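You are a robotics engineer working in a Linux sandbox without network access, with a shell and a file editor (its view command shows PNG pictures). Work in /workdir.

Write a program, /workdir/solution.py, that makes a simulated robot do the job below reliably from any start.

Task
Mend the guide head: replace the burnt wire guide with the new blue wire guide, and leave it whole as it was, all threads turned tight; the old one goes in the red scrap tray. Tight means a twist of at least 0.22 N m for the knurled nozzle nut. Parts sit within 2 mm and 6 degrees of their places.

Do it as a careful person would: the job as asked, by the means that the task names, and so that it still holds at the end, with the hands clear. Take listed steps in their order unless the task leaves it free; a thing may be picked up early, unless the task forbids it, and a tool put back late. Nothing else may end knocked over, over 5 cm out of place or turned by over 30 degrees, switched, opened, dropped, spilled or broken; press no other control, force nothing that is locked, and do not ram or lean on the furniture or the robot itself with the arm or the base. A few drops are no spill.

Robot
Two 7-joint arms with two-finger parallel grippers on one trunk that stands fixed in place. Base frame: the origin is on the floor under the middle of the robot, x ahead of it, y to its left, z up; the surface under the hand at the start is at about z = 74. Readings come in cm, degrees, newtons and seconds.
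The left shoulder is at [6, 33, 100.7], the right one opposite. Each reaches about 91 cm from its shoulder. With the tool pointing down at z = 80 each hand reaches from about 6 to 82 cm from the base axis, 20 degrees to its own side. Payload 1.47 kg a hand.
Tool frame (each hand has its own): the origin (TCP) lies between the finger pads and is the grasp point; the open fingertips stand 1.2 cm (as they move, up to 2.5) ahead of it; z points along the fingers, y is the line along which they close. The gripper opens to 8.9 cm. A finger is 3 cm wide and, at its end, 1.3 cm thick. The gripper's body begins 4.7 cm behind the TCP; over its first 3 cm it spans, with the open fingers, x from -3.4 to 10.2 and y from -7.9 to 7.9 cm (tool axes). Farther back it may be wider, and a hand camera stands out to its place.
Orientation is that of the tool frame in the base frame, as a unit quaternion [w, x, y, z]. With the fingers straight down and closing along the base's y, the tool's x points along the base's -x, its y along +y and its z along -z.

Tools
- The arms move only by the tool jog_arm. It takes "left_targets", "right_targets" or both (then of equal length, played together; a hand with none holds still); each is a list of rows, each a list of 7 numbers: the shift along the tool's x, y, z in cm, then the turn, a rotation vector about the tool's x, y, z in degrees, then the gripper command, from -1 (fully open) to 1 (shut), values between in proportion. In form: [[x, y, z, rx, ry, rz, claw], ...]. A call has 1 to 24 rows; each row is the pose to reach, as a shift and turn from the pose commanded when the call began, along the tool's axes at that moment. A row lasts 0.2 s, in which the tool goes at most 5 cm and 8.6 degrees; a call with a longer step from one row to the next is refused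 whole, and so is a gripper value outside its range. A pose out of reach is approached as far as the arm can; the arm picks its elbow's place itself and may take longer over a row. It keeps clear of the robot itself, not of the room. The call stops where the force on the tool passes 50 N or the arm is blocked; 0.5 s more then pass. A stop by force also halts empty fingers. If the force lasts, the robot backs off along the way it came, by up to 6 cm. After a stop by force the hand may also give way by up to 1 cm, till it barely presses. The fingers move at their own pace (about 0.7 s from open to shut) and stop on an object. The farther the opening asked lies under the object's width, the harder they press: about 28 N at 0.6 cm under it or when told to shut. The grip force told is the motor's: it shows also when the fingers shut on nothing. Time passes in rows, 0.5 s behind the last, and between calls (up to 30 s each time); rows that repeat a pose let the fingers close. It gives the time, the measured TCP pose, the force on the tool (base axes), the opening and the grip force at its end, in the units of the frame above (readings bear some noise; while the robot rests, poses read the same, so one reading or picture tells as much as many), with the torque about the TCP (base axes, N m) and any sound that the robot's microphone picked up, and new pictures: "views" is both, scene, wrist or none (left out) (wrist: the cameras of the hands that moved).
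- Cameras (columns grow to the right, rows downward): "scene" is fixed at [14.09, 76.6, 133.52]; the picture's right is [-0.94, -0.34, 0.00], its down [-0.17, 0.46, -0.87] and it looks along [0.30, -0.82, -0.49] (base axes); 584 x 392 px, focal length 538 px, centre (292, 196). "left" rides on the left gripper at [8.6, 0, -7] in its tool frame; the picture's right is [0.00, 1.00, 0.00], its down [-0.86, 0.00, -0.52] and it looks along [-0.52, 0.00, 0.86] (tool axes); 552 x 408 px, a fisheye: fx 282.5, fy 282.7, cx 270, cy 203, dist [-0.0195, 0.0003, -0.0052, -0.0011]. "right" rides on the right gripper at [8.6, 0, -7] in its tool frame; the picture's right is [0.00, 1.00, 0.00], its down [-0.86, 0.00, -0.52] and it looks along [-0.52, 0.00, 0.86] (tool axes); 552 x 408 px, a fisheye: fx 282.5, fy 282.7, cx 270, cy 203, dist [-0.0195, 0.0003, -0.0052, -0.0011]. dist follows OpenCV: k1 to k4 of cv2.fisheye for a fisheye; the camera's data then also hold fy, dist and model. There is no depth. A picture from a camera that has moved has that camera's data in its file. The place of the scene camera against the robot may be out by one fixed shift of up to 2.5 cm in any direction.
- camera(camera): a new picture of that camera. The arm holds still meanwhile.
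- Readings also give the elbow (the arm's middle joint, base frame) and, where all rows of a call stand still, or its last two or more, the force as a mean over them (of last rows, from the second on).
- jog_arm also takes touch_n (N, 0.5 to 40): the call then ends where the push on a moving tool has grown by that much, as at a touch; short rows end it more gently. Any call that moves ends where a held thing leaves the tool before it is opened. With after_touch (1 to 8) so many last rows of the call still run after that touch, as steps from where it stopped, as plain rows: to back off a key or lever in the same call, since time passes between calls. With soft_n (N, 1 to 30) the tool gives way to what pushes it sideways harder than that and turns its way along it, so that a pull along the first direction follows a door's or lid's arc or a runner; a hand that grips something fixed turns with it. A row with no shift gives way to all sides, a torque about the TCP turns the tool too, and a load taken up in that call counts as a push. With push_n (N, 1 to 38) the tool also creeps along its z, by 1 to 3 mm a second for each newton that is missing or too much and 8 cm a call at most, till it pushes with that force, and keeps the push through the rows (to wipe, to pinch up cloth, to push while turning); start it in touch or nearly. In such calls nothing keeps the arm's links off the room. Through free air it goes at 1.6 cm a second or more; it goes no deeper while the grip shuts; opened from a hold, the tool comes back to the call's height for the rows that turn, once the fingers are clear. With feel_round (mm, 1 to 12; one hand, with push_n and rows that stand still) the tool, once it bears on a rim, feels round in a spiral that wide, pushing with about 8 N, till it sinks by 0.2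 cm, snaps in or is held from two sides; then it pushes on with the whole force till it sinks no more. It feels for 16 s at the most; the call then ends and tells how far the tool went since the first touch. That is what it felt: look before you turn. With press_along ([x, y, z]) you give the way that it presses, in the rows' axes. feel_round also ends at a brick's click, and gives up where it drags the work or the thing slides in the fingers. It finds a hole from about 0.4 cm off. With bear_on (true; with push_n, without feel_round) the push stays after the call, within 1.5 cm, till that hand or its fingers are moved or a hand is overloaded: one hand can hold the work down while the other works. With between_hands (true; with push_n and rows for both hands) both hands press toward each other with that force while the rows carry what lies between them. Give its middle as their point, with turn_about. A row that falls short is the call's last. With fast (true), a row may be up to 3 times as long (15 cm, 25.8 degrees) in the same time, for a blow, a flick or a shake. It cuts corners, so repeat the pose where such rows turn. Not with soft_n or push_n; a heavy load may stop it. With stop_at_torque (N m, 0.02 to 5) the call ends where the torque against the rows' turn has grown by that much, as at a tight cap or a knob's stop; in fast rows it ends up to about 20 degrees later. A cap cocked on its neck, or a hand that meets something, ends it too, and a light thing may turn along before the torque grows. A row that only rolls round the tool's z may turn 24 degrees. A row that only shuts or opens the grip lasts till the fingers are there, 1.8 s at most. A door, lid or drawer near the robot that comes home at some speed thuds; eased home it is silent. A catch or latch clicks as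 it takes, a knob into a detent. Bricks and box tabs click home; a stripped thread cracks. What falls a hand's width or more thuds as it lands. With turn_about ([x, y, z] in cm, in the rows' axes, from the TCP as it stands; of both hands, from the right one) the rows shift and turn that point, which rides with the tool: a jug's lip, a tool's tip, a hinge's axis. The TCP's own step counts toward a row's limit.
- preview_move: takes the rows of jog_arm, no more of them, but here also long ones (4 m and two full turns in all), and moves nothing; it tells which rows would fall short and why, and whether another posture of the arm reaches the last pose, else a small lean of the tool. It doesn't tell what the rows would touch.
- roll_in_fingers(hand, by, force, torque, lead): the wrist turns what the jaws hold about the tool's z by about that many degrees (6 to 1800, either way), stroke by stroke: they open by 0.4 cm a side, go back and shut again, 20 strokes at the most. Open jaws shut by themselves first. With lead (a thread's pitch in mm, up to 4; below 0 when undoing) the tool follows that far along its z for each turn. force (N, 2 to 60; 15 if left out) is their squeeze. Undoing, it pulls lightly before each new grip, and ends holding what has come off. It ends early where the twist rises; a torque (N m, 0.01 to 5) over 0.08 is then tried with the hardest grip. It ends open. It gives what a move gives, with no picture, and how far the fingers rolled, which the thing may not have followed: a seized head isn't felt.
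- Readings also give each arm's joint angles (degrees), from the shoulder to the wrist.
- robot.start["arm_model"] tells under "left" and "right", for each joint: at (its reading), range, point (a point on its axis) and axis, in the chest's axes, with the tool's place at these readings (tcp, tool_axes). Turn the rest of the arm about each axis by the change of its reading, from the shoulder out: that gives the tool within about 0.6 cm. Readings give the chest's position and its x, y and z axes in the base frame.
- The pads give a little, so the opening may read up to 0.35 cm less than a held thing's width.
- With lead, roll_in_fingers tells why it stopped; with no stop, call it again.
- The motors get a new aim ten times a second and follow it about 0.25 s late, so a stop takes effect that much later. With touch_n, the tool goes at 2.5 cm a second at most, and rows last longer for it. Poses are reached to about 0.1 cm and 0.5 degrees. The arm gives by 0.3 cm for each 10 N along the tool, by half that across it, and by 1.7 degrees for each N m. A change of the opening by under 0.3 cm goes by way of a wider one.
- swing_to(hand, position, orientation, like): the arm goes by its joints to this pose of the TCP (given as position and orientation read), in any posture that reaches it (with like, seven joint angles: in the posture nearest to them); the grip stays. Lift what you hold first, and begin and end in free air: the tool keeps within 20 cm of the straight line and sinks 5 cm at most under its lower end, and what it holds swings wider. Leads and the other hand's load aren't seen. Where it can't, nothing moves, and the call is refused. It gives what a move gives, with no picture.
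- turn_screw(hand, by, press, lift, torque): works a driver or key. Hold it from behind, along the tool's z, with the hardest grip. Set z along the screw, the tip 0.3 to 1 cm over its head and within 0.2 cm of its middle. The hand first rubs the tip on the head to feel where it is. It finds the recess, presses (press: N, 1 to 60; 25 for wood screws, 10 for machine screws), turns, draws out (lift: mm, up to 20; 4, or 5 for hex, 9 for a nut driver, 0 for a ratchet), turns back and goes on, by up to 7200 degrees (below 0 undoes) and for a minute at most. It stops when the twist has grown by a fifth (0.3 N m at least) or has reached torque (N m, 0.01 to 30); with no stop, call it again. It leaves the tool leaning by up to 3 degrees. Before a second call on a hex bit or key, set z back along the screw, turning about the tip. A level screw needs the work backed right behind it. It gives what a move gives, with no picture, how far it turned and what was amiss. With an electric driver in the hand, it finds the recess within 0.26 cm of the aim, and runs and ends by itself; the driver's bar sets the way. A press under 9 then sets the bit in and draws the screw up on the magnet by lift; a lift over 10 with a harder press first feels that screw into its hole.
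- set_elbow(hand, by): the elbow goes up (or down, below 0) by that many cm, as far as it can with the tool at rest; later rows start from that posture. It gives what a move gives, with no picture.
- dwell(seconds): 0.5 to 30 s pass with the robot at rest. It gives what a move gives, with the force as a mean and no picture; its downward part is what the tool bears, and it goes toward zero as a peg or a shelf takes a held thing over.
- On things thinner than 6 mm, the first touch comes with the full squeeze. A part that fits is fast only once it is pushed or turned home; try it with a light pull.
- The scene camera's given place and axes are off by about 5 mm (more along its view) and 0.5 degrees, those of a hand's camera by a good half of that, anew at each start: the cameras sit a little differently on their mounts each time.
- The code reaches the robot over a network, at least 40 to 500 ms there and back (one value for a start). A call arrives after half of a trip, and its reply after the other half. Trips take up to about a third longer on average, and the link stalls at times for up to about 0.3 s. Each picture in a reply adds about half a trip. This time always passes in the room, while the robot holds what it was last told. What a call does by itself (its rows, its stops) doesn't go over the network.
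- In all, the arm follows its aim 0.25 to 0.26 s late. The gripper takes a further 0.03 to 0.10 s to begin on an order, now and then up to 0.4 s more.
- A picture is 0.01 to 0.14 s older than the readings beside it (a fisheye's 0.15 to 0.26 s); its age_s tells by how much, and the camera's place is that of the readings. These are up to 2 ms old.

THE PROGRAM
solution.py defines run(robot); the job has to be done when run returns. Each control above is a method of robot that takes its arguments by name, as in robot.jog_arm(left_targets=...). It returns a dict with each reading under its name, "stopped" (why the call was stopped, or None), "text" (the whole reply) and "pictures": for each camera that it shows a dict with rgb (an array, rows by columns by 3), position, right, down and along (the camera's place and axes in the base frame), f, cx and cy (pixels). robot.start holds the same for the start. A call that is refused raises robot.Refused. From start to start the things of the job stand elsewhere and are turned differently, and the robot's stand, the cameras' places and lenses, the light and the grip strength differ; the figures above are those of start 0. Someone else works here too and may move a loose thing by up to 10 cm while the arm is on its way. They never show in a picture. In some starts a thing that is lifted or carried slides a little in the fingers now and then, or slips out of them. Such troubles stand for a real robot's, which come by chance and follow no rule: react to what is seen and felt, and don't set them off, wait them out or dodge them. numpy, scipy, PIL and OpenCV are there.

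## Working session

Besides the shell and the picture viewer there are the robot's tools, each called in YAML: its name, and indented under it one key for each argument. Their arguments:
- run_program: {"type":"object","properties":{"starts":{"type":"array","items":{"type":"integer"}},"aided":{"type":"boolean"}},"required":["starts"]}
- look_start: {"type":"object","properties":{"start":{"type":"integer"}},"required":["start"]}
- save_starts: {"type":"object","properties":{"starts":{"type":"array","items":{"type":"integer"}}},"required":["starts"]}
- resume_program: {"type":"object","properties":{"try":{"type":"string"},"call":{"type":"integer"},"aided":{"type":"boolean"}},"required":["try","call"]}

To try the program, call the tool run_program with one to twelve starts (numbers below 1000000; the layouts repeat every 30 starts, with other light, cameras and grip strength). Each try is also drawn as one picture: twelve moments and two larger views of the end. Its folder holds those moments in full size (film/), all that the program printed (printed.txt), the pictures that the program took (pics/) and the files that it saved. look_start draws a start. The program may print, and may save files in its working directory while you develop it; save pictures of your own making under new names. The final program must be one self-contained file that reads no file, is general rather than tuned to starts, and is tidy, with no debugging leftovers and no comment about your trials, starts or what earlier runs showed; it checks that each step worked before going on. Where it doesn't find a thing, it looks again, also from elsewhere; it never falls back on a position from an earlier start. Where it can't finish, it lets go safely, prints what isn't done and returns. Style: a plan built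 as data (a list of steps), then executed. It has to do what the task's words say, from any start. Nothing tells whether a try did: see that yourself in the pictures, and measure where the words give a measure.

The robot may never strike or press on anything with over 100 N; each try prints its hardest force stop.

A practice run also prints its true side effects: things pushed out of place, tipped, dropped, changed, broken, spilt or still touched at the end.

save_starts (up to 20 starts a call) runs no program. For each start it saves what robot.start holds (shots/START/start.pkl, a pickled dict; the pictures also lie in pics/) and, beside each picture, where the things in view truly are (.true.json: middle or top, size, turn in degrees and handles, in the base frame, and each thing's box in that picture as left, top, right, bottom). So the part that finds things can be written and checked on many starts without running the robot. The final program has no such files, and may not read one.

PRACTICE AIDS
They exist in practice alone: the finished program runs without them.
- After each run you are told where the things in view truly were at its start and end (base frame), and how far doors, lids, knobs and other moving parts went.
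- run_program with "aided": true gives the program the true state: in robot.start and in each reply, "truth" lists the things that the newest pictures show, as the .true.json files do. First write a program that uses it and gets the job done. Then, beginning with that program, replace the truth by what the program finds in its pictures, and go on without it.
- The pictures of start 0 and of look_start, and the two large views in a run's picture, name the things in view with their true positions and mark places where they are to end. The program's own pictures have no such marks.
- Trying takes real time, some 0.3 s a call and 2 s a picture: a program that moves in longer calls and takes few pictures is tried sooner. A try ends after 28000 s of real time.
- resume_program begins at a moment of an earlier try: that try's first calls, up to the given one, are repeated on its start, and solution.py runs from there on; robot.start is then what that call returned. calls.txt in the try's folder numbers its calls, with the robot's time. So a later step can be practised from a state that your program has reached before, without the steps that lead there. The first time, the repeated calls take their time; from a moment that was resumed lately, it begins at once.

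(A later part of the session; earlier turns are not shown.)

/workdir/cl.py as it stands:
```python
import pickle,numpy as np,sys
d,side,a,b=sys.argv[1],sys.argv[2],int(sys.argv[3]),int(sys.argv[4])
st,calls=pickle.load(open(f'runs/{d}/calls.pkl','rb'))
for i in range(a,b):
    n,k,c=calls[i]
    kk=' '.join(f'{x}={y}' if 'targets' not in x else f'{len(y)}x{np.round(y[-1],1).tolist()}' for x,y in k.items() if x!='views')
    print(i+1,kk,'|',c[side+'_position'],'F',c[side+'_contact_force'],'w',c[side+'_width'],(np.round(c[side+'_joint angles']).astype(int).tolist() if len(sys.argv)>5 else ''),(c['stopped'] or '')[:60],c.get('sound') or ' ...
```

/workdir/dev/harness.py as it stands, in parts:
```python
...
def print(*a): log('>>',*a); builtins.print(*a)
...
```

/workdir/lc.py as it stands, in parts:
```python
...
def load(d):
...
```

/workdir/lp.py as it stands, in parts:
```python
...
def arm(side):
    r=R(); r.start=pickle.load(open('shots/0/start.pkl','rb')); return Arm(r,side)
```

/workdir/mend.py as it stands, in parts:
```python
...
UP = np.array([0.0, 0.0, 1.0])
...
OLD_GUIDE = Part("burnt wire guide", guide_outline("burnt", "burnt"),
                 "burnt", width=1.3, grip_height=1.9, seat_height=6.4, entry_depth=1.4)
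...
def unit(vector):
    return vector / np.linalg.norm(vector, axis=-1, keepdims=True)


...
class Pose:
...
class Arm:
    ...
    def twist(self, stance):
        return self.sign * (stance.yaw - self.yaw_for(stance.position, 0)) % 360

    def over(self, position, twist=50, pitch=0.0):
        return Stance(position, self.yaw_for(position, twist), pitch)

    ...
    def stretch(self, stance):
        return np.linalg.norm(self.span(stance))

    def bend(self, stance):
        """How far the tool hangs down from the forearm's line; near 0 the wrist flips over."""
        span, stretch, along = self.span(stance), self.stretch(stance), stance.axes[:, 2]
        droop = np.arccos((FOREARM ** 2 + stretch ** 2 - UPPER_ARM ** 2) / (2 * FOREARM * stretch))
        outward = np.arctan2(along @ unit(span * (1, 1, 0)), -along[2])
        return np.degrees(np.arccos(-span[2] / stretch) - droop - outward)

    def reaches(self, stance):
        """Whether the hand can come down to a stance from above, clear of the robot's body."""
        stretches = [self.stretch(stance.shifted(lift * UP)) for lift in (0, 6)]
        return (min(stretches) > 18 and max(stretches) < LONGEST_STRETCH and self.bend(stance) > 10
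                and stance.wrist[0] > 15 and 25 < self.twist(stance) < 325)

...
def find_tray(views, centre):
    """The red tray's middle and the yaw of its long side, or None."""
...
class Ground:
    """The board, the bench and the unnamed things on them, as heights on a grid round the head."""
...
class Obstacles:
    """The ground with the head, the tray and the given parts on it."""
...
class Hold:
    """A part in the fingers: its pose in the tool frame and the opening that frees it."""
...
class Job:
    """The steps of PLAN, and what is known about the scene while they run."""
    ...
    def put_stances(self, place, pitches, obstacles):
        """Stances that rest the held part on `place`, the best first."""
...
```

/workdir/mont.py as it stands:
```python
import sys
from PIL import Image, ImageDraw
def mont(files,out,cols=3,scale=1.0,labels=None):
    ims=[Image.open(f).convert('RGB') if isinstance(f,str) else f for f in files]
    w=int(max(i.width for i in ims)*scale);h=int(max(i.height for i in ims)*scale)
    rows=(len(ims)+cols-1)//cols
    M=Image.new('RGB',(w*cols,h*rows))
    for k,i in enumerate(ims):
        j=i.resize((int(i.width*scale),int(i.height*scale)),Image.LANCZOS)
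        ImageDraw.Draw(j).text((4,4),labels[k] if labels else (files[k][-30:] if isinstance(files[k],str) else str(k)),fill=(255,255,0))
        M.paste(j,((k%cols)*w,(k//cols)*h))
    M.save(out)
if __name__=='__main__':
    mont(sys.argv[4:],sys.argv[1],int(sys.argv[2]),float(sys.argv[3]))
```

```bash
cd /workdir && python3 cl.py 027_start11 left 598 612 | cut -c1-230; echo; python3 cl.py 027_start11 left 660 676 | cut -c1-230; echo; python3 cl.py 027_start11 left 872 890 | cut -c1-230; echo; python3 cl.py 027_start11 left 298 312 | cut -c1-230
```

```text
599 1x[0.0, 0.0, 0.0, 0.0, 0.0, 0.0, -0.4] | [54.71, -8.08, 76.47] F [0.3, 0.5, -0.3] w 6.08   
600 2x[-0.1, 0.1, -0.1, 0.0, 0.1, 0.0, -0.4] | [54.76, -7.93, 76.62] F [-0.2, 0.2, -0.4] w 6.08   
601 2x[-0.0, -0.0, 0.0, 0.0, 0.1, 0.0, -0.4] | [54.83, -8.01, 76.5] F [-0.4, -0.6, 0.0] w 6.08   
602 2x[0.0, 0.0, -0.1, 0.1, 0.0, -0.0, -0.4] | [54.77, -7.9, 76.6] F [-0.2, 0.7, -0.8] w 6.08   
603 2x[-0.0, -0.1, 0.0, 0.0, 0.1, 0.0, -0.4] | [54.77, -7.9, 76.6] F [-0.3, 0.5, 0.1] w 6.08   
604 2x[-0.0, -0.1, 0.0, 0.0, 0.1, 0.0, -0.4] | [54.82, -8.01, 76.62] F [0.7, -0.1, -1.1] w 6.08   
605 1x[0.0, 0.0, 0.0, 0.0, 0.0, 0.0, 1.0] | [54.85, -8.05, 76.76] F [-0.4, -0.1, 1.5] w 4.49   
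606 2x[0.0, 0.0, 0.0, 0.0, 0.0, 0.0, 1.0] | [54.85, -8.05, 76.76] F [-0.2, -0.2, 2.5] w 4.49   
607 9x[-0.9, -0.0, -2.3, -0.2, -0.0, 0.1, 1.0] touch_n=7 | [54.81, -8.08, 79.15] F [-0.2, -0.3, -0.8] w 4.49   
608 9x[-7.7, 0.1, -20.9, 0.1, 0.2, 0.0, 1.0] | [55.14, -7.9, 95.83] F [1.4, 1.5, 3.7] w 0.0  stopped in row 8 (left hand): the held thing left the tool;  
609 seconds=2 | [54.81, -8.03, 95.36] F [-0.7, -0.7, 1.5] w 0.0   
610 9x[-0.9, -0.0, -2.4, -0.1, -0.0, 0.0, 1.0] touch_n=7 | [54.73, -8.08, 97.83] F [0.1, 0.5, 0.2] w 0.0   
611 2x[-0.5, 0.1, -1.1, -0.1, -0.0, 0.0, 1.0] | [54.85, -8.01, 99.09] F [-0.7, 0.8, -0.2] w 0.0   
612 1x[0.0, 0.0, 0.0, 0.0, 0.0, 0.0, -1.0] | [54.84, -8.02, 99.09] F [-0.1, 0.3, 0.0] w 8.89   

661 2x[-0.0, -0.0, 0.0, -0.1, -0.0, 0.1, -0.2] | [53.86, -10.61, 76.7] F [0.1, -0.3, -0.7] w 5.2   
662 2x[-0.1, -0.0, 0.0, 0.3, -0.0, -0.3, -0.2] | [53.94, -10.7, 76.7] F [0.3, 0.6, 0.4] w 5.2   
663 2x[0.0, 0.1, -0.0, -0.1, 0.3, -0.2, -0.2] | [53.87, -10.6, 76.7] F [0.3, -0.8, -0.7] w 5.2   
664 2x[-0.1, -0.0, 0.0, 0.0, -0.4, 0.2, -0.2] | [54.01, -10.63, 76.68] F [0.1, 1.3, 0.1] w 5.2   
665 2x[0.1, -0.0, -0.0, 0.0, -0.0, -0.0, -0.2] | [53.88, -10.64, 76.7] F [0.9, -0.8, -0.1] w 5.2   
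666 1x[0.0, 0.0, 0.0, 0.0, 0.0, 0.0, 1.0] | [53.89, -10.65, 76.7] F [0.0, 0.4, 0.1] w 4.47   
667 2x[0.0, 0.0, 0.0, 0.0, 0.0, 0.0, 1.0] | [53.89, -10.65, 76.7] F [0.1, -0.4, 0.0] w 4.47   
668 9x[-0.6, 0.0, -2.4, 0.1, -0.0, -0.0, 1.0] touch_n=7 | [53.82, -10.66, 79.18] F [-0.9, 0.1, -1.0] w 4.47   
669 9x[-5.7, 0.1, -21.0, 0.1, -0.0, -0.0, 1.0] | [53.84, -10.77, 100.92] F [-0.3, -0.4, -0.9] w 4.47   
670 23x[7.5, 12.5, -2.1, -62.1, -1.6, -159.7, 1.0] | [47.71, 2.86, 100.92] F [0.4, -0.1, -1.3] w 4.43   
671 11x[-3.9, -4.8, 2.0, -39.0, -4.7, -67.1, 1.0] | [44.8, 8.72, 101.05] F [-0.5, -0.4, -0.5] w 4.43   
672 22x[5.9, 0.1, 9.0, -0.1, 0.1, -0.0, 1.0] touch_n=4 | [44.82, 8.64, 95.08] F [0.5, -0.4, -0.5] w 0.0  stopped in row 14 (left hand): the held thing left the tool; 
673 seconds=2 | [44.81, 8.64, 95.11] F [-0.3, 0.0, 0.9] w 0.0   
674 9x[-1.4, -0.0, -2.1, -0.1, -0.0, 0.0, 1.0] touch_n=7 | [44.8, 8.68, 97.64] F [-0.9, 0.1, -1.0] w 0.0   
675 2x[-0.8, 0.0, -1.1, -0.1, -0.0, 0.0, 1.0] | [44.82, 8.58, 99.0] F [-0.4, -0.7, -0.1] w 0.0   
676 1x[0.0, 0.0, 0.0, 0.0, 0.0, 0.0, -1.0] | [44.82, 8.58, 98.99] F [0.7, -0.6, -0.1] w 8.9   

873 1x[0.0, 0.0, 0.0, 0.0, 0.0, 0.0, -0.4] | [44.39, 8.71, 77.57] F [-0.1, 1.8, 0.3] w 6.02   
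874 2x[0.2, 0.2, -0.1, -0.0, 0.0, 0.0, -0.4] | [44.62, 8.94, 77.56] F [-0.1, -0.3, 0.1] w 6.02   
875 2x[-0.0, 0.0, -0.0, 0.1, -0.4, -0.1, -0.4] | [44.68, 8.87, 77.61] F [0.5, 0.9, 1.1] w 6.02   
876 2x[0.0, -0.0, 0.0, -0.1, -0.0, 0.0, -0.4] | [44.61, 8.94, 77.58] F [0.1, -0.2, 0.5] w 6.02   
877 2x[-0.0, 0.0, 0.0, -0.1, -0.0, 0.0, -0.4] | [44.68, 8.87, 77.59] F [-0.4, 0.1, 1.1] w 6.05   
878 2x[0.0, -0.0, -0.0, 0.3, 0.3, -0.2, -0.4] | [44.69, 8.86, 77.58] F [-0.4, 0.4, -0.6] w 6.0   
879 1x[0.0, 0.0, 0.0, 0.0, 0.0, 0.0, 1.0] | [44.68, 9.0, 77.79] F [-0.9, 1.4, 4.6] w 4.61   
880 2x[0.0, 0.0, 0.0, 0.0, 0.0, 0.0, 1.0] | [44.68, 9.0, 77.79] F [-0.7, 2.4, 4.6] w 4.61   
881 9x[-1.2, 0.0, -2.2, 0.0, -0.0, -0.0, 1.0] touch_n=7 | [44.59, 8.98, 80.11] F [-0.7, 0.6, -1.1] w 4.61   
882 4x[-3.6, 0.1, -6.4, -0.1, -0.1, -0.1, 1.0] | [44.64, 9.06, 87.46] F [-0.1, 0.4, -0.7] w 4.61   
883 23x[0.3, 0.1, -0.2, -20.8, 23.6, 154.9, 1.0] | [44.98, 9.36, 87.51] F [1.8, 1.4, -1.0] w 0.02  stopped in row 23 (left hand): the held thing left the tool; 
884 seconds=2 | [44.85, 9.26, 87.49] F [0.5, -0.1, 0.1] w 0.02   
885 9x[1.7, 0.0, -1.9, 0.1, 0.0, 0.1, 1.0] touch_n=7 | [44.8, 9.31, 89.96] F [-0.2, 0.5, 0.0] w 0.02   
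886 5x[6.1, -0.0, -6.7, -0.1, 0.0, 0.1, 1.0] | [44.79, 9.17, 99.06] F [0.9, 0.7, -0.4] w 0.02   
887 1x[0.0, 0.0, 0.0, 0.0, 0.0, 0.0, -1.0] | [44.8, 9.17, 99.04] F [0.5, -0.6, 0.0] w 8.88   

299 1x[0.0, 0.0, 0.0, 0.0, 0.0, 0.0, 1.0] | [44.27, 22.36, 77.83] F [0.8, -0.4, -0.1] w 1.92   
300 2x[0.0, 0.0, 0.0, 0.0, 0.0, 0.0, 1.0] | [44.27, 22.36, 77.83] F [0.5, 0.8, 0.4] w 1.92   
301 9x[-0.6, 0.0, -2.4, 0.1, -0.0, -0.0, 1.0] touch_n=7 | [44.32, 22.32, 80.4] F [0.6, 0.2, -0.1] w 1.92   
302 5x[-2.8, -0.0, -10.5, 0.1, -0.0, -0.0, 1.0] | [44.26, 22.26, 91.26] F [-0.2, -0.7, -0.3] w 1.92   
303 23x[2.0, -2.0, -0.5, -36.7, 9.1, 164.2, 1.0] | [42.56, 24.7, 91.33] F [-0.6, 0.0, -0.4] w 1.92   
304 10x[-0.6, 0.6, -0.4, -46.9, 17.9, 39.2, 1.0] | [42.0, 25.23, 91.25] F [0.7, -0.2, -0.7] w 1.92   
305 22x[-9.3, 0.0, 5.5, 0.4, 0.2, 0.2, 1.0] touch_n=4 | [41.8, 25.19, 80.4] F [0.6, -0.3, -0.5] w 1.92   
306 3x[-1.4, 0.0, 0.6, 0.0, -0.1, -0.1, 1.0] touch_n=4 | [42.03, 25.44, 78.95] F [-0.2, 0.0, -0.8] w 1.92   
307 2x[0.1, -0.0, 0.1, -0.1, -0.1, -0.0, 1.0] | [41.88, 25.31, 78.95] F [-0.4, 0.4, -0.7] w 1.92   
308 20x[-2.0, -0.0, 1.1, -0.1, -0.1, -0.0, 1.0] touch_n=3 | [41.88, 25.22, 77.55] F [0.3, 0.2, 0.5] w 1.92  stopped in row 15 (left hand): the force on the tool changed 
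309 1x[0.0, 0.0, 0.0, 0.0, 0.0, 0.0, 0.2] | [41.93, 25.25, 77.58] F [-0.9, -0.6, 0.4] w 3.61   
310 9x[2.2, -0.0, -1.3, -0.0, 0.0, -0.1, 0.2] touch_n=7 | [41.95, 25.25, 80.06] F [0.3, 0.2, 0.6] w 3.61   
311 2x[1.3, 0.0, -0.8, -0.0, 0.0, -0.1, 0.2] | [42.0, 25.24, 81.57] F [-1.2, 0.3, 0.1] w 3.61   
312 9x[2.2, 0.0, -1.3, 0.3, 0.0, 0.4, 0.2] touch_n=7 | [41.94, 25.29, 84.15] F [1.3, 0.5, 0.7] w 3.61   Traceback (most recent call last):
  File "/workdir/cl.py", line 5, in <module>
    n,k,c=calls[i]
          ~~~~~^^^
IndexError: list index out of range
```

```bash
cd /workdir && cat src/2_vision.py
```

```text
def read_pixels(image, pixels):
    return cv2.remap(image, np.ascontiguousarray(pixels, np.float32), None, cv2.INTER_LINEAR)


class View:
    """A hand camera's picture, placed by the tool's position and the camera's mount."""

    def __init__(self, picture, tcp, mount, board_colour=None):
        self.picture = picture
        self.tcp = tcp
        self.board_colour = board_colour
        self.rgb = np.asarray(picture["rgb"], np.float32)
        self.given_axes = np.array([picture[key] for key in ("right", "down", "along")])
        self.fields = {}
        self.place(mount)

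    def place(self, mount):
        """`mount` is the shift from the TCP and the turn of the camera, in its own axes."""
        self.origin = self.tcp + mount[:3] @ self.given_axes
        self.axes = Rotation.from_rotvec(mount[3:], degrees=True).as_matrix() @ self.given_axes

    def project(self, points):
        lens = self.picture
        local = (points - self.origin) @ self.axes.T
        off_axis = np.hypot(local[..., 0], local[..., 1]) + 1e-9
        angle = np.arctan2(off_axis, local[..., 2])
        bent = angle * np.polyval([*lens["dist"][::-1], 1.0], np.minimum(angle, 1.3) ** 2)
        scale = (bent / off_axis)[..., None] * (lens["f"], lens["fy"])
        return local[..., :2] * scale + (lens["cx"], lens["cy"])

    def sample(self, image, points):
        """The values of `image` where a rows x columns array of points shows; 0 outside it."""
        return read_pixels(image, self.project(points))

    @cached_property
    def logs(self):
        red, green, blue = np.log(cv2.GaussianBlur(self.rgb, (0, 0), 0.7) + 4).transpose(2, 0, 1)
        return np.dstack([green, red - green, blue - green])

    def balance(self):
        """Takes the board's colour from this picture, by way of the green bench round it."""
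        logs = self.logs[self.logs[..., 0] > 3.6]
        green = logs[logs[:, 1] + logs[:, 2] < -0.14]
        guess = np.median(green, axis=0) - COLOURS["bench"][0] + COLOURS["board"][0]
        blue = logs[np.linalg.norm((logs - guess)[:, 1:], axis=1) < 0.08]
        self.board_colour = np.median(blue, axis=0) if len(blue) > 2000 else guess
        return self.board_colour

    def likeness(self, colour):
        """How well each pixel fits one of COLOURS, from 0 to 1."""
        if colour not in self.fields:
            mean, spread = COLOURS[colour]
            balanced = self.logs - self.board_colour + COLOURS["board"][0]
            distance = (((balanced - mean) / spread) ** 2).sum(axis=2)
            self.fields[colour] = (1 / (1 + (distance / 4) ** 2)).astype(np.float32)
        return self.fields[colour]

    @cached_property
    def ground_likeness(self):
        return np.max([self.likeness(colour) for colour in ("board", "bench", "red")], axis=0)

    def edges(self, blur):
        """Edges as a field of doubled-angle vectors whose length tends to 1 at strong ones."""
        if blur not in self.fields:
            smooth = cv2.GaussianBlur(self.rgb, (0, 0), 0.7)
            level = cv2.GaussianBlur(self.rgb.mean(axis=2), (0, 0), 4) + 25
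            dy, dx = np.gradient(smooth, axis=(0, 1)) / level[..., None]
            xx, xy, yy = (dx * dx).mean(axis=2), (dx * dy).mean(axis=2), (dy * dy).mean(axis=2)
            strength = xx + yy + 1e-9
            crest = np.maximum(cv2.dilate(strength, np.ones((3, 3), np.uint8)), strength)
            field = np.dstack([xx - yy, 2 * xy]) / (crest + 0.03 ** 2)[..., None]
            if blur:
                field = cv2.GaussianBlur(field, (0, 0), blur) * np.sqrt(1 + blur ** 2)
            self.fields[blur] = field
        return self.fields[blur]


def level_grid(centre, half, step):
    """Points of a level square round `centre`: x along the columns, y along the rows."""
    ticks = np.arange(-round(half / step), round(half / step) + 1) * step
    x, y = np.meshgrid(ticks, ticks)
    return centre + np.dstack([x, y, np.zeros_like(x)])


def match_mark(view, centre, shades, reach, step):
    """Correlation of a round mark with the picture over a level square round `centre`."""
    margin = round(shades[-1][0] / step) * step
    radius = np.linalg.norm(level_grid(np.zeros(3), margin, step), axis=2)
    pattern = np.full(radius.shape, shades[-1][1])
    for edge, shade in shades[-2::-1]:
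        pattern += (shade - pattern) * (0.5 + 0.5 * np.tanh((edge - radius) / 0.06))
    inside = radius <= shades[-1][0]
    pattern = np.where(inside, pattern - pattern[inside].mean(), 0)
    image = view.sample(view.rgb.mean(axis=2), level_grid(centre, reach + margin, step))

    def slide(values, kernel):
        return cv2.matchTemplate(values, kernel.astype(np.float32), cv2.TM_CCORR)

    variance = slide(image ** 2, inside) / inside.sum() - (slide(image, inside) / inside.sum()) ** 2
    noise = 4.0 ** 2
    return slide(image, pattern) / np.sqrt((variance + noise) * inside.sum() * (pattern ** 2).sum())


def find_mark(view, centre, shades, reach):
    """The pixel of a round mark near `centre`, or None."""
    step = 0.03
    reach = round(reach / step) * step
    scores = match_mark(view, centre, shades, reach, step)
    if scores.max() < 0.62:
        return None
    peak = np.maximum(scores - scores.max() + 0.05, 0)
    grid = level_grid(centre, reach, step)
    return view.project((grid * peak[..., None]).sum(axis=(0, 1)) / peak.sum())


@dataclass
class Head:
    foot: np.ndarray
    yaw: float

    def point(self, place):
        return self.foot + turn_z(self.yaw) @ place

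    def seat(self, part):
        return Pose(self.foot + part.seat_height * UP, UP)


def spot_head(view, centre, reach):
    """The best fit of the head's pattern of marks near `centre`, with its score."""
    step, margin = 0.1, 7.0
    maps = {shades: cv2.dilate(match_mark(view, centre + place[2] * UP, shades, reach + margin, step),
                               np.ones((5, 5), np.uint8)).clip(0.2, 1) ** 2
            for place, shades in (HEAD_MARKS[0], HEAD_MARKS[-1])}
    grid = level_grid(centre, reach, step)
    size, best = len(grid), (0.0, None)
    for yaw in range(-90, 90, 2):
        total = 0
        for place, shades in HEAD_MARKS:
            column, row = (((turn_z(yaw) @ place)[:2] + margin) / step).round().astype(int)
            total = total + maps[shades][row:row + size, column:column + size] / len(HEAD_MARKS)
        if total.max() > best[0]:
            best = (total.max(), Head(grid[np.unravel_index(total.argmax(), total.shape)], yaw))
    return best


def adjust_head(head, views, mount, marks, calibrate):
    """Fits the head, and with `calibrate` its height and the mount too, to the marks in views.

    Returns the head, the mount and the number of marks that agree with them.
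    """
    start = np.r_[head.foot[:2], head.yaw, head.foot[2], mount]
    free = len(start) if calibrate else 3
    doubt = np.array([5, 5, 20, 1, 1, 1, 1, 1, 1, 1])[:free]

    def unpack(values):
        values = np.r_[values, start[free:]]
        for view in views:
            view.place(values[4:])
        return Head(values[[0, 1, 3]], values[2]), values[4:]

    def errors(values):
        trial, _ = unpack(values)
        misses = [view.project(trial.point(place)) - pixel for view, place, pixel in sightings]
        return np.r_[np.ravel(misses), (values - start[:free]) / doubt]

    values = start[:free]
    for reach in (1.0, 0.5, 0.3) if calibrate else (0.6, 0.3):
        head, _ = unpack(values)
        sightings = [(view, place, find_mark(view, head.point(place), shades, reach))
                     for view in views for place, shades in marks]
        sightings = [sighting for sighting in sightings if sighting[2] is not None]
        values = least_squares(errors, values, loss="cauchy", f_scale=2 * reach).x
    misses = np.linalg.norm(errors(values)[:-free].reshape(-1, 2), axis=1)
    return (*unpack(values), int((misses < 1.2).sum()))


def visible_shape(part, pose, eye):
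    """What `eye` sees of a part, from its middle: edge points, their tangents, coloured points."""
    away = eye - pose.foot
    eye_z = away @ pose.axis
    front = unit(away - eye_z * pose.axis + 1e-6)
    frame = np.array([front, np.cross(pose.axis, front), pose.axis])
    eye = frame @ away

    def round_axis(radius, height, angles):
        return np.stack(np.broadcast_arrays(radius * np.cos(angles), radius * np.sin(angles), height), -1)

    def circle(radius, spacing):
        return np.linspace(0, 2 * np.pi, round(2 * np.pi * radius / spacing), endpoint=False)

    def seen(points):
        ray = points + np.arange(0.08, 4.5, 0.08)[:, None, None] * unit(eye - points)
        row = (ray[..., 2] / 0.02 + 2.5).astype(int).clip(0, part.section.shape[0] - 1)
        column = (np.hypot(ray[..., 0], ray[..., 1]) / 0.02 + 0.5).astype(int)
        return ~part.section[row, column.clip(0, part.section.shape[1] - 1)].any(axis=0)

    edges, tangents, spots, colours = [], [], [], []
    for (r0, z0, colour), (r1, z1, _) in zip(part.outline, part.outline[1:] + part.outline[:1]):
        angles = circle(r0, 0.3)
        edges.append(round_axis(r0, z0, angles))
        tangents.append(round_axis(1.0, 0.0, angles + np.pi / 2))
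        length = np.hypot(r1 - r0, z1 - z0)
        shares = (np.arange(round(length / 0.3)) + 0.5) / max(round(length / 0.3), 1)
        graze = (r0 + (r1 - r0) * (eye_z - z0) / (z1 - z0)) / eye[0] if z1 > z0 else 2
        for angle in (np.arccos(graze), -np.arccos(graze)) if abs(graze) < 1 else ():
            edges.append(round_axis(r0 + (r1 - r0) * shares, z0 + (z1 - z0) * shares, angle))
            tangents.append(round_axis((r1 - r0) / length + 0 * shares, (z1 - z0) / length, angle))
        for share in shares[::2] + (0.5 * shares[0] if len(shares) > 1 else 0) if colour else ():
            radius = r0 + (r1 - r0) * share
            spots.append(round_axis(radius, z0 + (z1 - z0) * share, circle(radius, 0.5)))
            colours += [colour] * len(spots[-1])
    edges, tangents, spots = np.vstack(edges), np.vstack(tangents), np.vstack(spots)
    edge_seen, spot_seen, middle = seen(edges), seen(spots), part.height / 2 * UP
    return ((edges[edge_seen] - middle) @ frame, tangents[edge_seen] @ frame,
            (spots[spot_seen] - middle) @ frame, np.array(colours)[spot_seen])


def loop_round(points, toward):
    """Points spread evenly just outside the outline that `points` have when seen along `toward`."""
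    across = unit(np.cross(toward, (0.48, 0.64, 0.6)))
    angles = np.radians(np.arange(0, 361, 15))[:, None]
    directions = np.cos(angles) * across + np.sin(angles) * np.cross(toward, across)
    loop = points[(points @ directions.T).argmax(axis=0)] + 0.25 * directions
    way = np.r_[0, np.linalg.norm(np.diff(loop, axis=0), axis=1).cumsum()]
    return np.transpose([np.interp(np.linspace(0, way[-1], 36), way, values) for values in loop.T])


def rate(part, pose, view, shifts, turns, blur):
    """Rates poses shifted and turned from `pose` in two ways.

    First by how well the part's edges and colours show, then by how it stands out from what is round it.
    """
    edges, tangents, spots, colours = visible_shape(part, pose, view.origin)
    middle = pose.at(part.height / 2)
    along = unit(view.project(middle + edges + 0.02 * tangents) - view.project(middle + edges))
    wanted = np.c_[along[:, 1] ** 2 - along[:, 0] ** 2, -2 * along[:, 0] * along[:, 1]]

    def pixels(points):
        turned = points if turns is None else points @ turns.as_matrix().transpose(0, 2, 1)
        return view.project(middle + shifts[:, None] + turned)

    def mean(image, places):
        return read_pixels(image, places).mean(axis=1) if places.size else 0

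    inside, outside = pixels(spots), pixels(loop_round(edges, unit(view.origin - middle)))
    edge = (read_pixels(view.edges(blur), pixels(edges)) * wanted).sum(axis=2).mean(axis=1)
    shown = {colour: mean(view.likeness(colour), inside[:, colours == colour]) for colour in set(colours)}
    elsewhere = np.hstack([inside[:, colours != part.colour], outside])
    by_colour = shown.get(part.colour, 0) - mean(view.likeness(part.colour), elsewhere)
    by_ground = mean(view.ground_likeness, outside) - mean(view.ground_likeness, inside)
    colour = np.minimum(np.mean(list(shown.values()), axis=0), 0.8)
    return edge * (0.2 + colour), 0.3 * by_colour + 0.2 * by_ground


def score(part, pose, views, shifts=np.zeros((1, 3)), turns=None, blur=0, contrast=1):
    """The mean over `views` of both ratings; `contrast` is the weight of the second."""
    ratings = np.mean([rate(part, pose, view, shifts, turns, blur) for view in views], axis=0)
    return ratings[0] + contrast * ratings[1]


def best_shift(part, pose, views, directions, reach, step, **options):
    """The best pose on a lattice spanned by `directions` round `pose`, with its score."""
    ticks = np.arange(-round(reach / step), round(reach / step) + 1) * step
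    lattice = np.stack(np.meshgrid(*[ticks] * len(directions)), -1).reshape(-1, len(directions))
    shifts = lattice @ np.array(directions)
    scores = score(part, pose, views, shifts, **options)
    return scores.max(), Pose(pose.foot + shifts[scores.argmax()], pose.axis)


def slide_fit(part, pose, views, directions, reach):
    """Fits a part that can only have moved along `directions`, by at most `reach`."""
    _, pose = best_shift(part, pose, views, directions, reach, 0.1, blur=1, contrast=0.5)
    _, pose = best_shift(part, pose, views, directions, 0.15, 0.015, contrast=0)
    return score(part, pose, views)[0], pose


def polish(part, pose, views, rounds):
    """Improves place and axis by random trials; `rounds` holds (spread, blur) for each round."""
    random = np.random.default_rng(0)
    for spread, blur in rounds:
        trials = random.normal(size=(150, 6)) * spread
        trials[0] = 0
        turns = Rotation.from_rotvec(40 * trials[:, 3:], degrees=True)
        scores = score(part, pose, views, trials[:, :3], turns, blur)
        best = trials[np.argsort(scores)[-4:]].mean(axis=0)
        axis = Rotation.from_rotvec(40 * best[3:], degrees=True).apply(pose.axis)
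        pose = Pose(pose.at(part.height / 2) + best[:3] - part.height / 2 * axis, axis)
    return score(part, pose, views)[0], pose


def all_axes(spacing):
    axes = [UP, -UP]
    for tilt in np.radians(np.arange(1, 7) * 180 / 7):
        for turn in np.linspace(0, 2 * np.pi, round(360 * np.sin(tilt) / spacing), endpoint=False):
            axes.append(np.array([np.sin(tilt) * np.cos(turn), np.sin(tilt) * np.sin(turn), np.cos(tilt)]))
    return axes


def free_fit(part, middle, views, spacing, keep):
    """Fits a part that lies anyhow with its middle near `middle`; gives the score and the pose."""
    poses = [Pose(middle - part.height / 2 * axis, axis) for axis in all_axes(spacing)]
    rough = [best_shift(part, pose, views, np.eye(3), 0.9, 0.3, blur=2) for pose in poses]
    chosen = rough[:2] + sorted(rough[2:], key=lambda fit: -fit[0])[:keep]
    rounds = [(0.2, 2), (0.15, 1), (0.1, 1), (0.07, 1), (0.05, 0)]
    _, pose = max((polish(part, pose, views, rounds) for _, pose in chosen), key=lambda fit: fit[0])
    return polish(part, pose, views, [(0.06, 0), (0.04, 0), (0.03, 0), (0.02, 0)])
```

```bash
cd /workdir && cat > t6.py <<'E'
import re,glob,numpy as np
rows=[]
for f in sorted(glob.glob('runs/02[0-7]*/out.txt')):
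    for l in open(f):
        m=re.search(r'slide (\w+) 2 (0.60|1.50) q ([\d.-]+) moved \[(.*?)\] err \[(.*?)\] true tilt (\d+)',l)
        if m:
            mv=np.array(m[4].split(),float); e=np.array(m[5].split(),float)
            rows.append((f[5:-8],m[1],m[2],float(m[3]),np.linalg.norm(mv[:2]),np.linalg.norm(e[:2]),np.linalg.norm((e-mv)[:2]),int(m[6])))
for reach in ('1.50','0.60'):
  print(reach)
  for lo,hi in((-1,.125),(.125,.2),(.2,.26),(.26,.32),(.32,.4),(.4,.5),(.5,.6),(.6,2)):
    r=[x for x in rows if x[2]==reach and lo<=x[3]<hi]
    if r:
        a=np.array([x[4:7] for x in r]); print(lo,hi,len(r),'moved',np.percentile(a[:,0],[50,90,100]).round(2),'after',np.percentile(a[:,1],[50,90,100]).round(2),'before',np.percentile(a[:,2],[50,90,100]).round(2))
for x in rows:
    if x[2]=='0.60' and x[4]>0.15: print(x[0],x[1],x[3],np.round(x[4:7],2),x[7])
E
python3 t6.py
```

```text
1.50
-1 0.125 4 moved [1.51 1.82 1.95] after [8.13 9.33 9.47] before [6.98 9.25 9.94]
0.2 0.26 3 moved [0.02 0.03 0.04] after [0.07 0.13 0.15] before [0.06 0.12 0.14]
0.26 0.32 2 moved [0.65 1.14 1.26] after [0.68 1.16 1.28] before [0.05 0.06 0.06]
0.32 0.4 5 moved [0.08 0.16 0.16] after [0.19 0.28 0.33] before [0.09 0.16 0.17]
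0.4 0.5 11 moved [0.03 0.07 0.07] after [0.04 0.08 0.1 ] before [0.04 0.05 0.06]
0.5 0.6 39 moved [0.03 0.07 0.15] after [0.04 0.09 0.12] before [0.04 0.07 0.2 ]
0.6 2 154 moved [0.04 0.1  0.19] after [0.04 0.08 0.13] before [0.04 0.12 0.21]
0.60
-1 0.125 1 moved [0.02 0.02 0.02] after [0.08 0.08 0.08] before [0.07 0.07 0.07]
0.125 0.2 1 moved [0.28 0.28 0.28] after [0.07 0.07 0.07] before [0.34 0.34 0.34]
0.2 0.26 4 moved [0.05 0.07 0.08] after [0.07 0.22 0.28] before [0.05 0.17 0.21]
0.26 0.32 5 moved [0.1  0.62 0.66] after [0.09 0.58 0.62] before [0.04 0.09 0.09]
0.32 0.4 18 moved [0.04 0.06 0.09] after [0.04 0.1  0.12] before [0.03 0.08 0.09]
0.4 0.5 46 moved [0.04 0.08 0.28] after [0.05 0.12 0.22] before [0.05 0.1  0.19]
0.5 0.6 34 moved [0.04 0.07 0.2 ] after [0.06 0.1  0.33] before [0.05 0.08 0.13]
0.6 2 101 moved [0.04 0.06 0.12] after [0.05 0.09 0.12] before [0.04 0.08 0.1 ]
021_start8 nut 0.51 [0.2  0.33 0.13] 180
027_start11 nut 0.16 [0.28 0.07 0.34] 180
027_start11 nut 0.28 [0.56 0.52 0.04] 90
027_start11 nut 0.3 [0.66 0.62 0.04] 90
027_start11 nut 0.48 [0.28 0.09 0.19] 180
027_start3 guide 0.41 [0.16 0.22 0.06] 77
```

```bash
cd /workdir && grep -n "" runs/027_start3/out.txt | sed -n '/DROP/,+50p' | cut -c1-200; grep -h "WEIGH" runs/027*/out.txt
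```

```text
67:   DROP 236 burnt wire guide row 9 of 17 [74.77 -2.01 88.65]
68:>> scrap burnt wire guide: the part left the fingers
69:[238] t 439.00 recover right 
70:[241] t 444.20 survey right
71:    spot 0.77 [66.94 -6.46 75.04] 44
72:    [251] head [67.15 -6.36 75.04] 45.02 moved [0.2 0.1 0. ] n 31
73:    tray [81.84  2.02 75.04] 123.02 [81.7, 2.0, 76.2]
74:[251] t 462.70 scrap right burnt wire guide
75:[251] t 462.70 locate right burnt wire guide
76:    [251] free 40 q 0.52 at [74.54  5.28 75.96] tilt 160 err [ 0.04 -0.42 -0.04] true tilt 77 dt 1.17
77:    [265] free 25 q 0.60 at [74.5   5.74 75.96] tilt 75 err [ 0.    0.04 -0.04] true tilt 77 dt 1.87
78:  [265] take right [74.32  5.86 77.8 ] twist 49.29 pitch 30 put 30.00 False open 4.70 cost 43.37
79:    [271] slide guide 2 1.50 q 0.47 moved [ 0.05 -0.05  0.  ] err [ 0.06 -0.01 -0.04] true tilt 77
80:    [274] slide guide 2 0.60 q 0.41 moved [ 0.16 -0.03  0.  ] err [ 0.22 -0.04 -0.04] true tilt 77
81:    hold [1.29 1.35 1.94] w 3.02
82:>> scrap burnt wire guide: the red tray is out of reach
83:[279] t 512.00 recover right 
84:  [279] put [56.7   4.25 78.02] twist 65.19 pitch 29.58
85:    [301] free 25 q 0.62 at [56.61  4.23 75.97] tilt 76 err [ 0.01  0.03 -0.03] true tilt 77 dt 2.02
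86:[304] t 374.20 survey left
87:    spot 0.72 [66.95 -6.56 75.04] 44
88:>> scrap burnt wire guide: the head is out of reach
89:[307] t 566.90 recover left 
90:[308] t 561.10 survey right
91:    spot 0.77 [66.95 -6.46 75.04] 44
92:    [325] head [67.14 -6.36 74.99] 45.01 moved [ 0.19  0.11 -0.04] n 53 [ 0.01  0.04  0.03 -0.09  0.02  0.04]
93:    tray [81.9   2.26 74.99] 120.58 [81.9, 2.2, 76.2]
94:[325] t 605.60 scrap right burnt wire guide
95:  [325] take right [56.71  4.65 77.74] twist 319.20 pitch 5 put -62.00 True open 3.60 cost 0.67
96:    [332] slide guide 2 1.50 q 0.85 moved [0.   0.04 0.  ] err [ 0.01  0.07 -0.03] true tilt 77
97:    [336] slide guide 2 0.60 q 0.54 moved [0.02 0.03 0.  ] err [ 0.03  0.1  -0.03] true tilt 77
98:    hold [-0.76  0.    2.2 ] w 1.97
99:>> scrap burnt wire guide: the red tray is out of reach
100:[340] t 636.60 recover right 
101:  [340] put [57.    4.59 77.78] twist 320.27 pitch 4.89
102:    [359] free 25 q 0.62 at [56.92  4.05 75.93] tilt 76 err [ 0.02  0.05 -0.07] true tilt 77 dt 2.78
103:[362] t 573.20 survey left
104:    spot 0.72 [66.94 -6.56 74.99] 44
105:>> scrap burnt wire guide: the head is out of reach
106:[365] t 686.40 recover left 
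107:[366] t 680.50 survey right
108:    spot 0.77 [67.04 -6.46 74.99] 44
109:    [383] head [67.15 -6.37 75.03] 45.13 moved [0.11 0.09 0.03] n 53 [-0.07  0.01 -0.01 -0.02 -0.18  0.05]
110:    tray [81.95  2.27 75.03] 120.26 [81.9, 2.2, 76.2]
111:[383] t 723.90 scrap right burnt wire guide
112:  [383] take right [56.63  2.95 78.  ] twist 320.31 pitch 10 put -62.00 True open 3.60 cost 4.11
113:    [390] slide guide 2 1.50 q 0.75 moved [0. 0. 0.] err [ 0.02  0.05 -0.07] true tilt 77
114:    [393] slide guide 2 0.60 q 0.52 moved [0.02 0.06 0.  ] err [ 0.04  0.11 -0.07] true tilt 77
115:    hold [-2.11  0.    2.8 ] w 1.90
116:>> scrap burnt wire guide: the red tray is out of reach
117:[400] t 757.30 recover right 
   WEIGH 7 True [0. 0. 0.] [-0.8 -0.6  0.3]
   WEIGH 12 True [0. 0. 0.] [-1.2  0.3  0.5]
   WEIGH 7 True [0.01 0.   0.  ] [ 0.3  0.  -0.5]
   WEIGH 12 True [0.   0.01 0.01] [-1.7 -2.   0. ]
   WEIGH 7 True [0. 0. 0.] [-0.1  1.7 -0.7]
   WEIGH 12 True [-0.01  0.    0.  ] [ 1.   2.9 -0.4]
```

```bash
cd /workdir && cat t4.py; echo ------; cat t5.py; echo -----; cat lp.py; grep -n "scrap" -A14 runs/02[3-6]_start3/out.txt runs/026_start2*3/out.txt 2>/dev/null | cut -c1-200 | head -60; ls runs | tail -70 | tr '\n' ' '
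```

```text
from lp import *
ids,mk=views('026_start207','left'); bc=mk(ids[2]).balance(); V=[mk(i,bc) for i in ids[2:6]]
head=Head(np.array([38,-2,75.]),0.); tray=find_tray(V,head.foot); print(tray)
g=Ground(V,head,tray,{}); ob=Obstacles(g,head,tray,{})
Image.fromarray(((ob.heights-73.5)*20).clip(0,255).astype(np.uint8)).resize((722,722),0).save('/tmp/h.png')
for side in ('left','right'):
    a=arm(side)
    for pitch in range(-45,31,15):
        out=[]
        for yaw in a.yaw_for(tray[0],50)+np.arange(0,360,15):
            s=Stance(np.zeros(3),yaw,pitch); s=s.shifted(tray[0]+2.3*UP-2.5*s.axes[:,2])
            out.append(('R' if a.reaches(s) else '.')+str(int(ob.room(s,2.9)*4)))
        print(side,pitch,' '.join(out))
------
from lp import *
ids,mk=views('026_start207','left'); bc=mk(ids[2]).balance(); V=[mk(i,bc) for i in ids[2:6]]
head=Head(np.array([38,-2,75.]),0.); tray=find_tray(V,head.foot)
g=Ground(V,head,tray,{}); g.heights[:]=74; g.board[:]=False
j=Job.__new__(Job); j.arm=a=arm('left'); head=Head(np.array([0,-40,75.]),0.)
for opening in (2.9,2.2):
  j.hold=Hold(OLD_GUIDE,Pose(np.array([0,0,4.45]),np.array([0,0,-1.])),opening)
  for r in (30,65,70,74,78,81,84):
    out=[]
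    for yaw in range(0,180,15):
        t=[np.r_[a.shoulder[:2]+r*heading(-40)[:2],75],yaw]; ob=Obstacles(g,head,t,{})
        S=j.put_stances(t[0]+0.2*UP,range(-45,31,5),ob); out.append('%2d/%3d'%(len(S),S[0].pitch) if S else '  --  ')
    print(opening,r,*out)
-----
from mend import *
import json,glob,pickle
from PIL import Image
np.set_printoptions(precision=2,suppress=True,linewidth=200)
def pic(f):
    P=json.load(open(f[:-4]+'.json')); P={k:(np.array(v) if isinstance(v,list) else v) for k,v in P.items()}
    P['rgb']=np.array(Image.open(f).convert('RGB')); return P
def views(run,side):
    V={int(f.split('/')[-1].split('_')[0]):f for f in glob.glob(f'runs/{run}/pics/*_{side}.png')}
    def mk(i,bc=None):
        P=pic(V[i]); return View(P,P['position'],np.zeros(6),bc)
    return sorted(V),mk
class R: pass
def arm(side):
    r=R(); r.start=pickle.load(open('shots/0/start.pkl','rb')); return Arm(r,side)
013_start13 013_start14 013_start15 013_start17 013_start19 013_start22 013_start26 013_start27 013_start28 013_start8 014_start6 015_start10 015_start11 015_start13 015_start14 015_start15 015_start16 015_start7 015_start8 016_start1 017_start18 017_start20 017_start3 017_start7 018_start1 019_start16 019_start2 019_start4 019_start9 020_start2 021_start0 021_start10 021_start11 021_start12 021_start13 021_start5 021_start6 021_start8 022_start13 023_start13 023_start6 023_start8 024_start13 024_start6 024_start8 025_start101 025_start102 025_start104 025_start105 025_start110 025_start3 025_start8 026_start200 026_start201 026_start202 026_start203 026_start204 026_start205 026_start206 026_start207 026_start208 026_start209 027_start11 027_start14 027_start19 027_start24 027_start27 027_start3 027_start5 027_start6 
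```

```bash
cd /workdir && grep -n "scrap" -A10 runs/025_start3/out.txt | cut -c1-200; cat > t7.py <<'E'
from lc import *
r=load('027_start3')
r.start=pickle.load(open('runs/027_start3/calls.pkl','rb'))[0]
print(r.ids)
E
python3 t7.py; python3 - <<'E'
import pickle
st,calls=pickle.load(open('/workdir/runs/027_start3/calls.pkl','rb'))
print([(i+1,list(c['pictures'])) for i,(n,k,c) in enumerate(calls) if c['pictures'] and 235<i<330])
E
```

```text
[7, 9, 11, 13, 15, 20, 22, 24, 28, 30, 32, 34, 36, 41, 46, 51, 58, 61, 121, 123, 125, 127, 129, 134, 138, 142, 149, 152, 175, 178, 204, 206, 208, 210, 212, 214, 216, 218, 224, 227, 243, 245, 247, 249, 251, 256, 260, 265, 271, 274, 293, 297, 301, 311, 313, 315, 317, 319, 321, 323, 325, 332, 336, 351, 355, 359, 369, 371, 373, 375, 377, 379, 381, 383, 390, 393, 414, 418, 422, 432, 434, 436, 438, 440, 442, 444, 446, 452, 455, 471, 475, 479]
[(243, ['right']), (245, ['right']), (247, ['right']), (249, ['right']), (251, ['right']), (256, ['right']), (260, ['right']), (265, ['right']), (271, ['right']), (274, ['right']), (293, ['right']), (297, ['right']), (301, ['right']), (307, ['left']), (311, ['right']), (313, ['right']), (315, ['right']), (317, ['right']), (319, ['right']), (321, ['right']), (323, ['right']), (325, ['right'])]
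```

View /workdir/runs/027_start3/film.png

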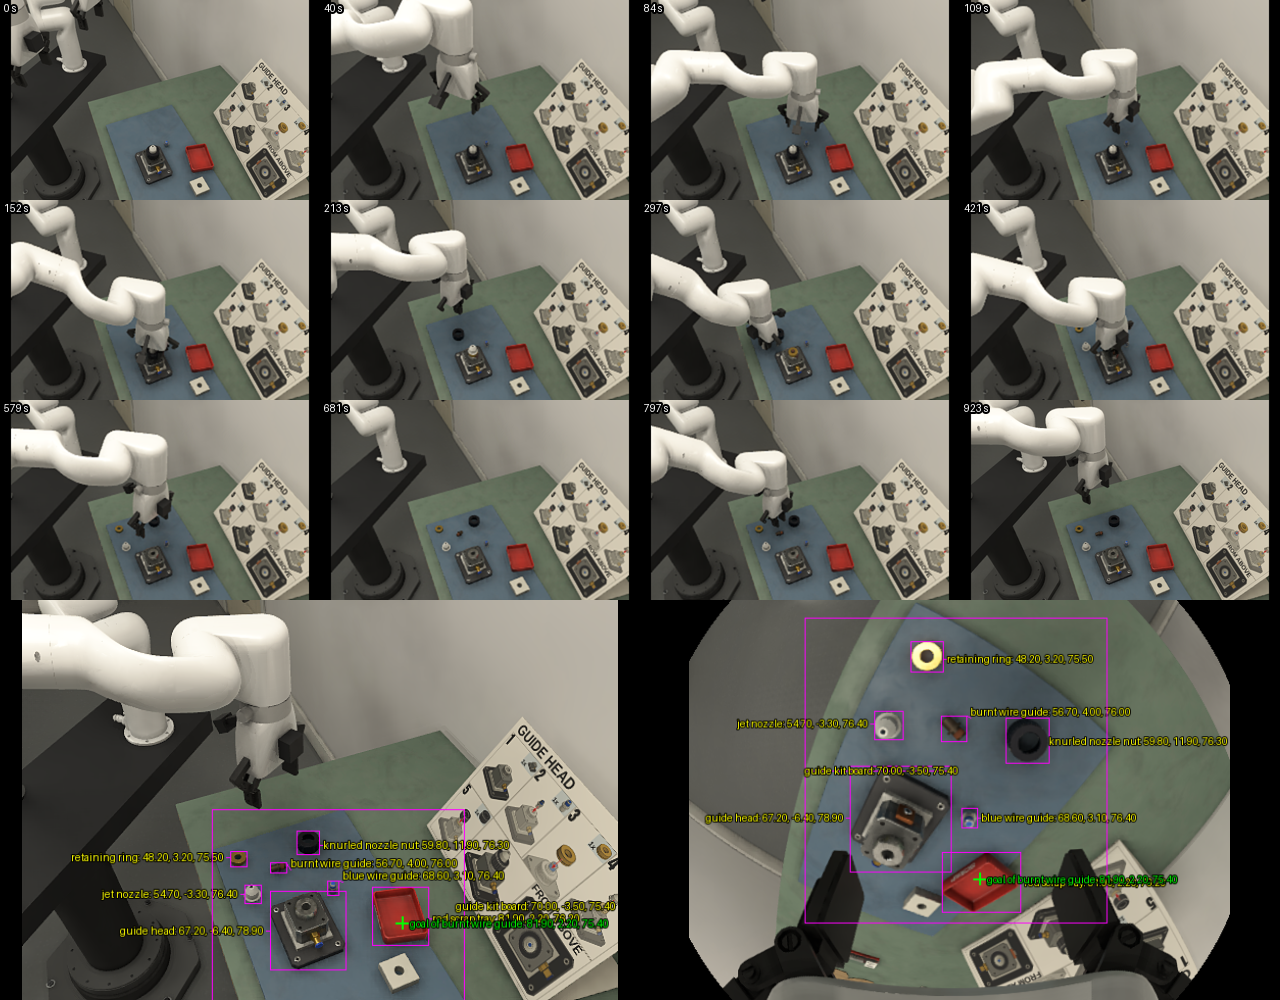

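```bash
cd /workdir && cat > t7.py <<'E'
from lc import *
r=load('027_start3')
V=[r.view(i) for i in (313,315,317,319)]
head=r.head; tray=find_tray(V,head.foot); print(head,tray)
g=Ground(V,head,tray,{}); ob=Obstacles(g,head,tray,{})
Image.fromarray(((ob.heights-73.5)*20).clip(0,255).astype(np.uint8)).resize((722,722),0).save('/tmp/h.png')
j=Job.__new__(Job); j.arm=a=r.arm
for name,hold in dict(up=Hold(OLD_GUIDE,Pose(np.array([0,0,4.45]),np.array([0,0,-1.])),2.3),
   ly=Hold(OLD_GUIDE,Pose(np.array([-0.76,0,2.2]),unit(np.array([0.95,0,-.3]))),2.97),
   ly2=Hold(OLD_GUIDE,Pose(np.array([2.0,0,2.2]),unit(np.array([-0.95,0,-.3]))),2.97)).items():
  j.hold=hold; print(name)
  for off in ((0,0,0),(-1.5,-1.5,0),(-1.5,0,0),(-1.5,1.5,0),(0,-1.5,0)):
   for lift in (0,1,2):
    place=tray[0]+0.2*UP+off+lift*UP
    S=j.put_stances(place,range(-45,31,5),ob)
    print('  ',off,lift,len(S),[(s.pitch,round(a.twist(s)),round(a.stretch(s),1),round(a.bend(s))) for s in S[:3]])
E
python3 t7.py
```

```text
Head(foot=array([67.16, -6.36, 74.92]), yaw=44.94) [array([81.89,  2.21, 74.92]), np.float64(120.5792236328125)]
up
   (0, 0, 0) 0 2 [(-30, 170, np.float64(63.5), 42), (-30, 185, np.float64(63.4), 41)]
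   (0, 0, 0) 1 11 [(-30, 170, np.float64(63.5), 43), (-30, 185, np.float64(63.3), 42), (-35, 170, np.float64(61.9), 33)]
   (0, 0, 0) 2 20 [(-30, 170, np.float64(63.5), 44), (-30, 185, np.float64(63.3), 43), (-30, 200, np.float64(64.1), 47)]
   (-1.5, -1.5, 0) 0 0 []
   (-1.5, -1.5, 0) 1 0 []
   (-1.5, -1.5, 0) 2 15 [(-25, 155, np.float64(64.2), 55), (-25, 170, np.float64(63.3), 50), (-25, 185, np.float64(63.1), 49)]
   (-1.5, 0, 0) 0 0 []
   (-1.5, 0, 0) 1 0 []
   (-1.5, 0, 0) 2 13 [(-25, 170, np.float64(63.9), 51), (-25, 185, np.float64(63.8), 51), (-30, 155, np.float64(63.2), 46)]
   (-1.5, 1.5, 0) 0 0 []
   (-1.5, 1.5, 0) 1 0 []
   (-1.5, 1.5, 0) 2 11 [(-30, 155, np.float64(63.8), 48), (-30, 170, np.float64(62.8), 42), (-30, 185, np.float64(62.6), 41)]
   (0, -1.5, 0) 0 0 []
   (0, -1.5, 0) 1 1 [(-30, 170, np.float64(62.9), 41)]
   (0, -1.5, 0) 2 14 [(-30, 155, np.float64(63.9), 48), (-30, 170, np.float64(62.8), 42), (-30, 185, np.float64(62.7), 41)]
ly
   (0, 0, 0) 0 0 []
   (0, 0, 0) 1 0 []
   (0, 0, 0) 2 15 [(-40, 170, np.float64(60.9), 24), (-45, 170, np.float64(60.0), 15), (-30, 170, np.float64(63.6), 43)]
   (-1.5, -1.5, 0) 0 0 []
   (-1.5, -1.5, 0) 1 0 []
   (-1.5, -1.5, 0) 2 0 []
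   (-1.5, 0, 0) 0 0 []
   (-1.5, 0, 0) 1 0 []
   (-1.5, 0, 0) 2 0 []
   (-1.5, 1.5, 0) 0 0 []
   (-1.5, 1.5, 0) 1 0 []
   (-1.5, 1.5, 0) 2 0 []
   (0, -1.5, 0) 0 0 []
   (0, -1.5, 0) 1 0 []
   (0, -1.5, 0) 2 0 []
ly2
   (0, 0, 0) 0 0 []
   (0, 0, 0) 1 0 []
   (0, 0, 0) 2 15 [(-40, 170, np.float64(60.9), 24), (-45, 170, np.float64(60.0), 15), (-30, 170, np.float64(63.6), 43)]
   (-1.5, -1.5, 0) 0 0 []
   (-1.5, -1.5, 0) 1 0 []
   (-1.5, -1.5, 0) 2 0 []
   (-1.5, 0, 0) 0 0 []
   (-1.5, 0, 0) 1 0 []
   (-1.5, 0, 0) 2 0 []
   (-1.5, 1.5, 0) 0 0 []
   (-1.5, 1.5, 0) 1 0 []
   (-1.5, 1.5, 0) 2 0 []
   (0, -1.5, 0) 0 0 []
   (0, -1.5, 0) 1 0 []
   (0, -1.5, 0) 2 0 []
```

```bash
cd /workdir && ls shots | tr '\n' ' '; ls shots/0 shots/0/pics; cat > t8.py <<'E'
from lp import *
L,Rr=arm('left'),arm('right')
for s in range(30):
    T={}
    for f in glob.glob(f'shots/{s}/pics/*.true.json'):
        d=json.load(open(f)); d=d if isinstance(d,list) else d.get('things',d)
        for t in d: T[t['name'].split()[0]+t['name'].split()[1]]=t
    g=lambda k: np.array(T[k].get('centre',T[k].get('middle'))) if k in T else np.full(3,np.nan)
    h=g('guidehead'); h[2]=75; tr=g('redscrap'); b=g('bluewire')
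    d=lambda a,p: round(float(np.linalg.norm((p-a.shoulder)[:2]))) if np.isfinite(p[0]) else None
    print(s,h[:2],[ (a.side[0],bool(a.reaches(a.over(h+15*UP))),d(a,h),d(a,tr),d(a,b)) for a in (L,Rr)])
E
python3 t8.py
```

```text
0 1 10 11 12 13 14 15 16 17 18 19 2 20 21 22 23 24 25 26 27 28 29 3 4 5 6 7 8 9 shots/0:
pics
start.pkl

shots/0/pics:
000_left.json
000_left.png
000_left.true.json
000_right.json
000_right.png
000_right.true.json
000_scene.json
000_scene.png
000_scene.true.json
0 [33. 13.] [('l', True, 34, 59, 39), ('r', True, 53, 57, 61)]
1 [69.7 17.8] [('l', True, 65, 48, 60), ('r', False, 81, 39, 53)]
2 [69.2  8.3] [('l', True, 68, 53, 58), ('r', False, 75, 31, 53)]Traceback (most recent call last):
  File "/workdir/t8.py", line 11, in <module>
    print(s,h[:2],[ (a.side[0],bool(a.reaches(a.over(h+15*UP))),d(a,h),d(a,tr),d(a,b)) for a in (L,Rr)])
                                                                       ~^^^^^^
  File "/workdir/t8.py", line 10, in <lambda>
    d=lambda a,p: round(float(np.linalg.norm((p-a.shoulder)[:2]))) if np.isfinite(p[0]) else None
                                                                                  ~^^^
IndexError: too many indices for array: array is 0-dimensional, but 1 were indexed
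```

```bash
cd /workdir && python3 -c "
import json
d=json.load(open('shots/3/pics/000_scene.true.json'))
print(json.dumps(d)[:2500])"
```

```text
{"time_s": 0.0, "things": [{"name": "blue wire guide", "centre": [68.6, 3.1, 76.4], "size": [2.0, 2.0, 2.9], "yaw": -23.0, "tilt": 0, "foot_top_z": [75.0, 77.9], "box": [299, 275, 310, 289]}, {"name": "jet nozzle", "centre": [67.2, -6.4, 85.3], "size": [3.2, 3.2, 2.8], "yaw": -45.0, "tilt": 0, "foot_top_z": [83.9, 86.7], "box": [271, 285, 285, 301]}, {"name": "knurled nozzle nut", "centre": [67.2, -6.4, 83.3], "size": [4.4, 4.4, 2.6], "yaw": -45.0, "tilt": 0, "foot_top_z": [82.0, 84.5], "box": [265, 284, 291, 314]}, {"name": "red scrap tray", "top": [81.7, 2.0, 75.4], "size": [9.0, 7.0], "yaw": -57.0}]}
```

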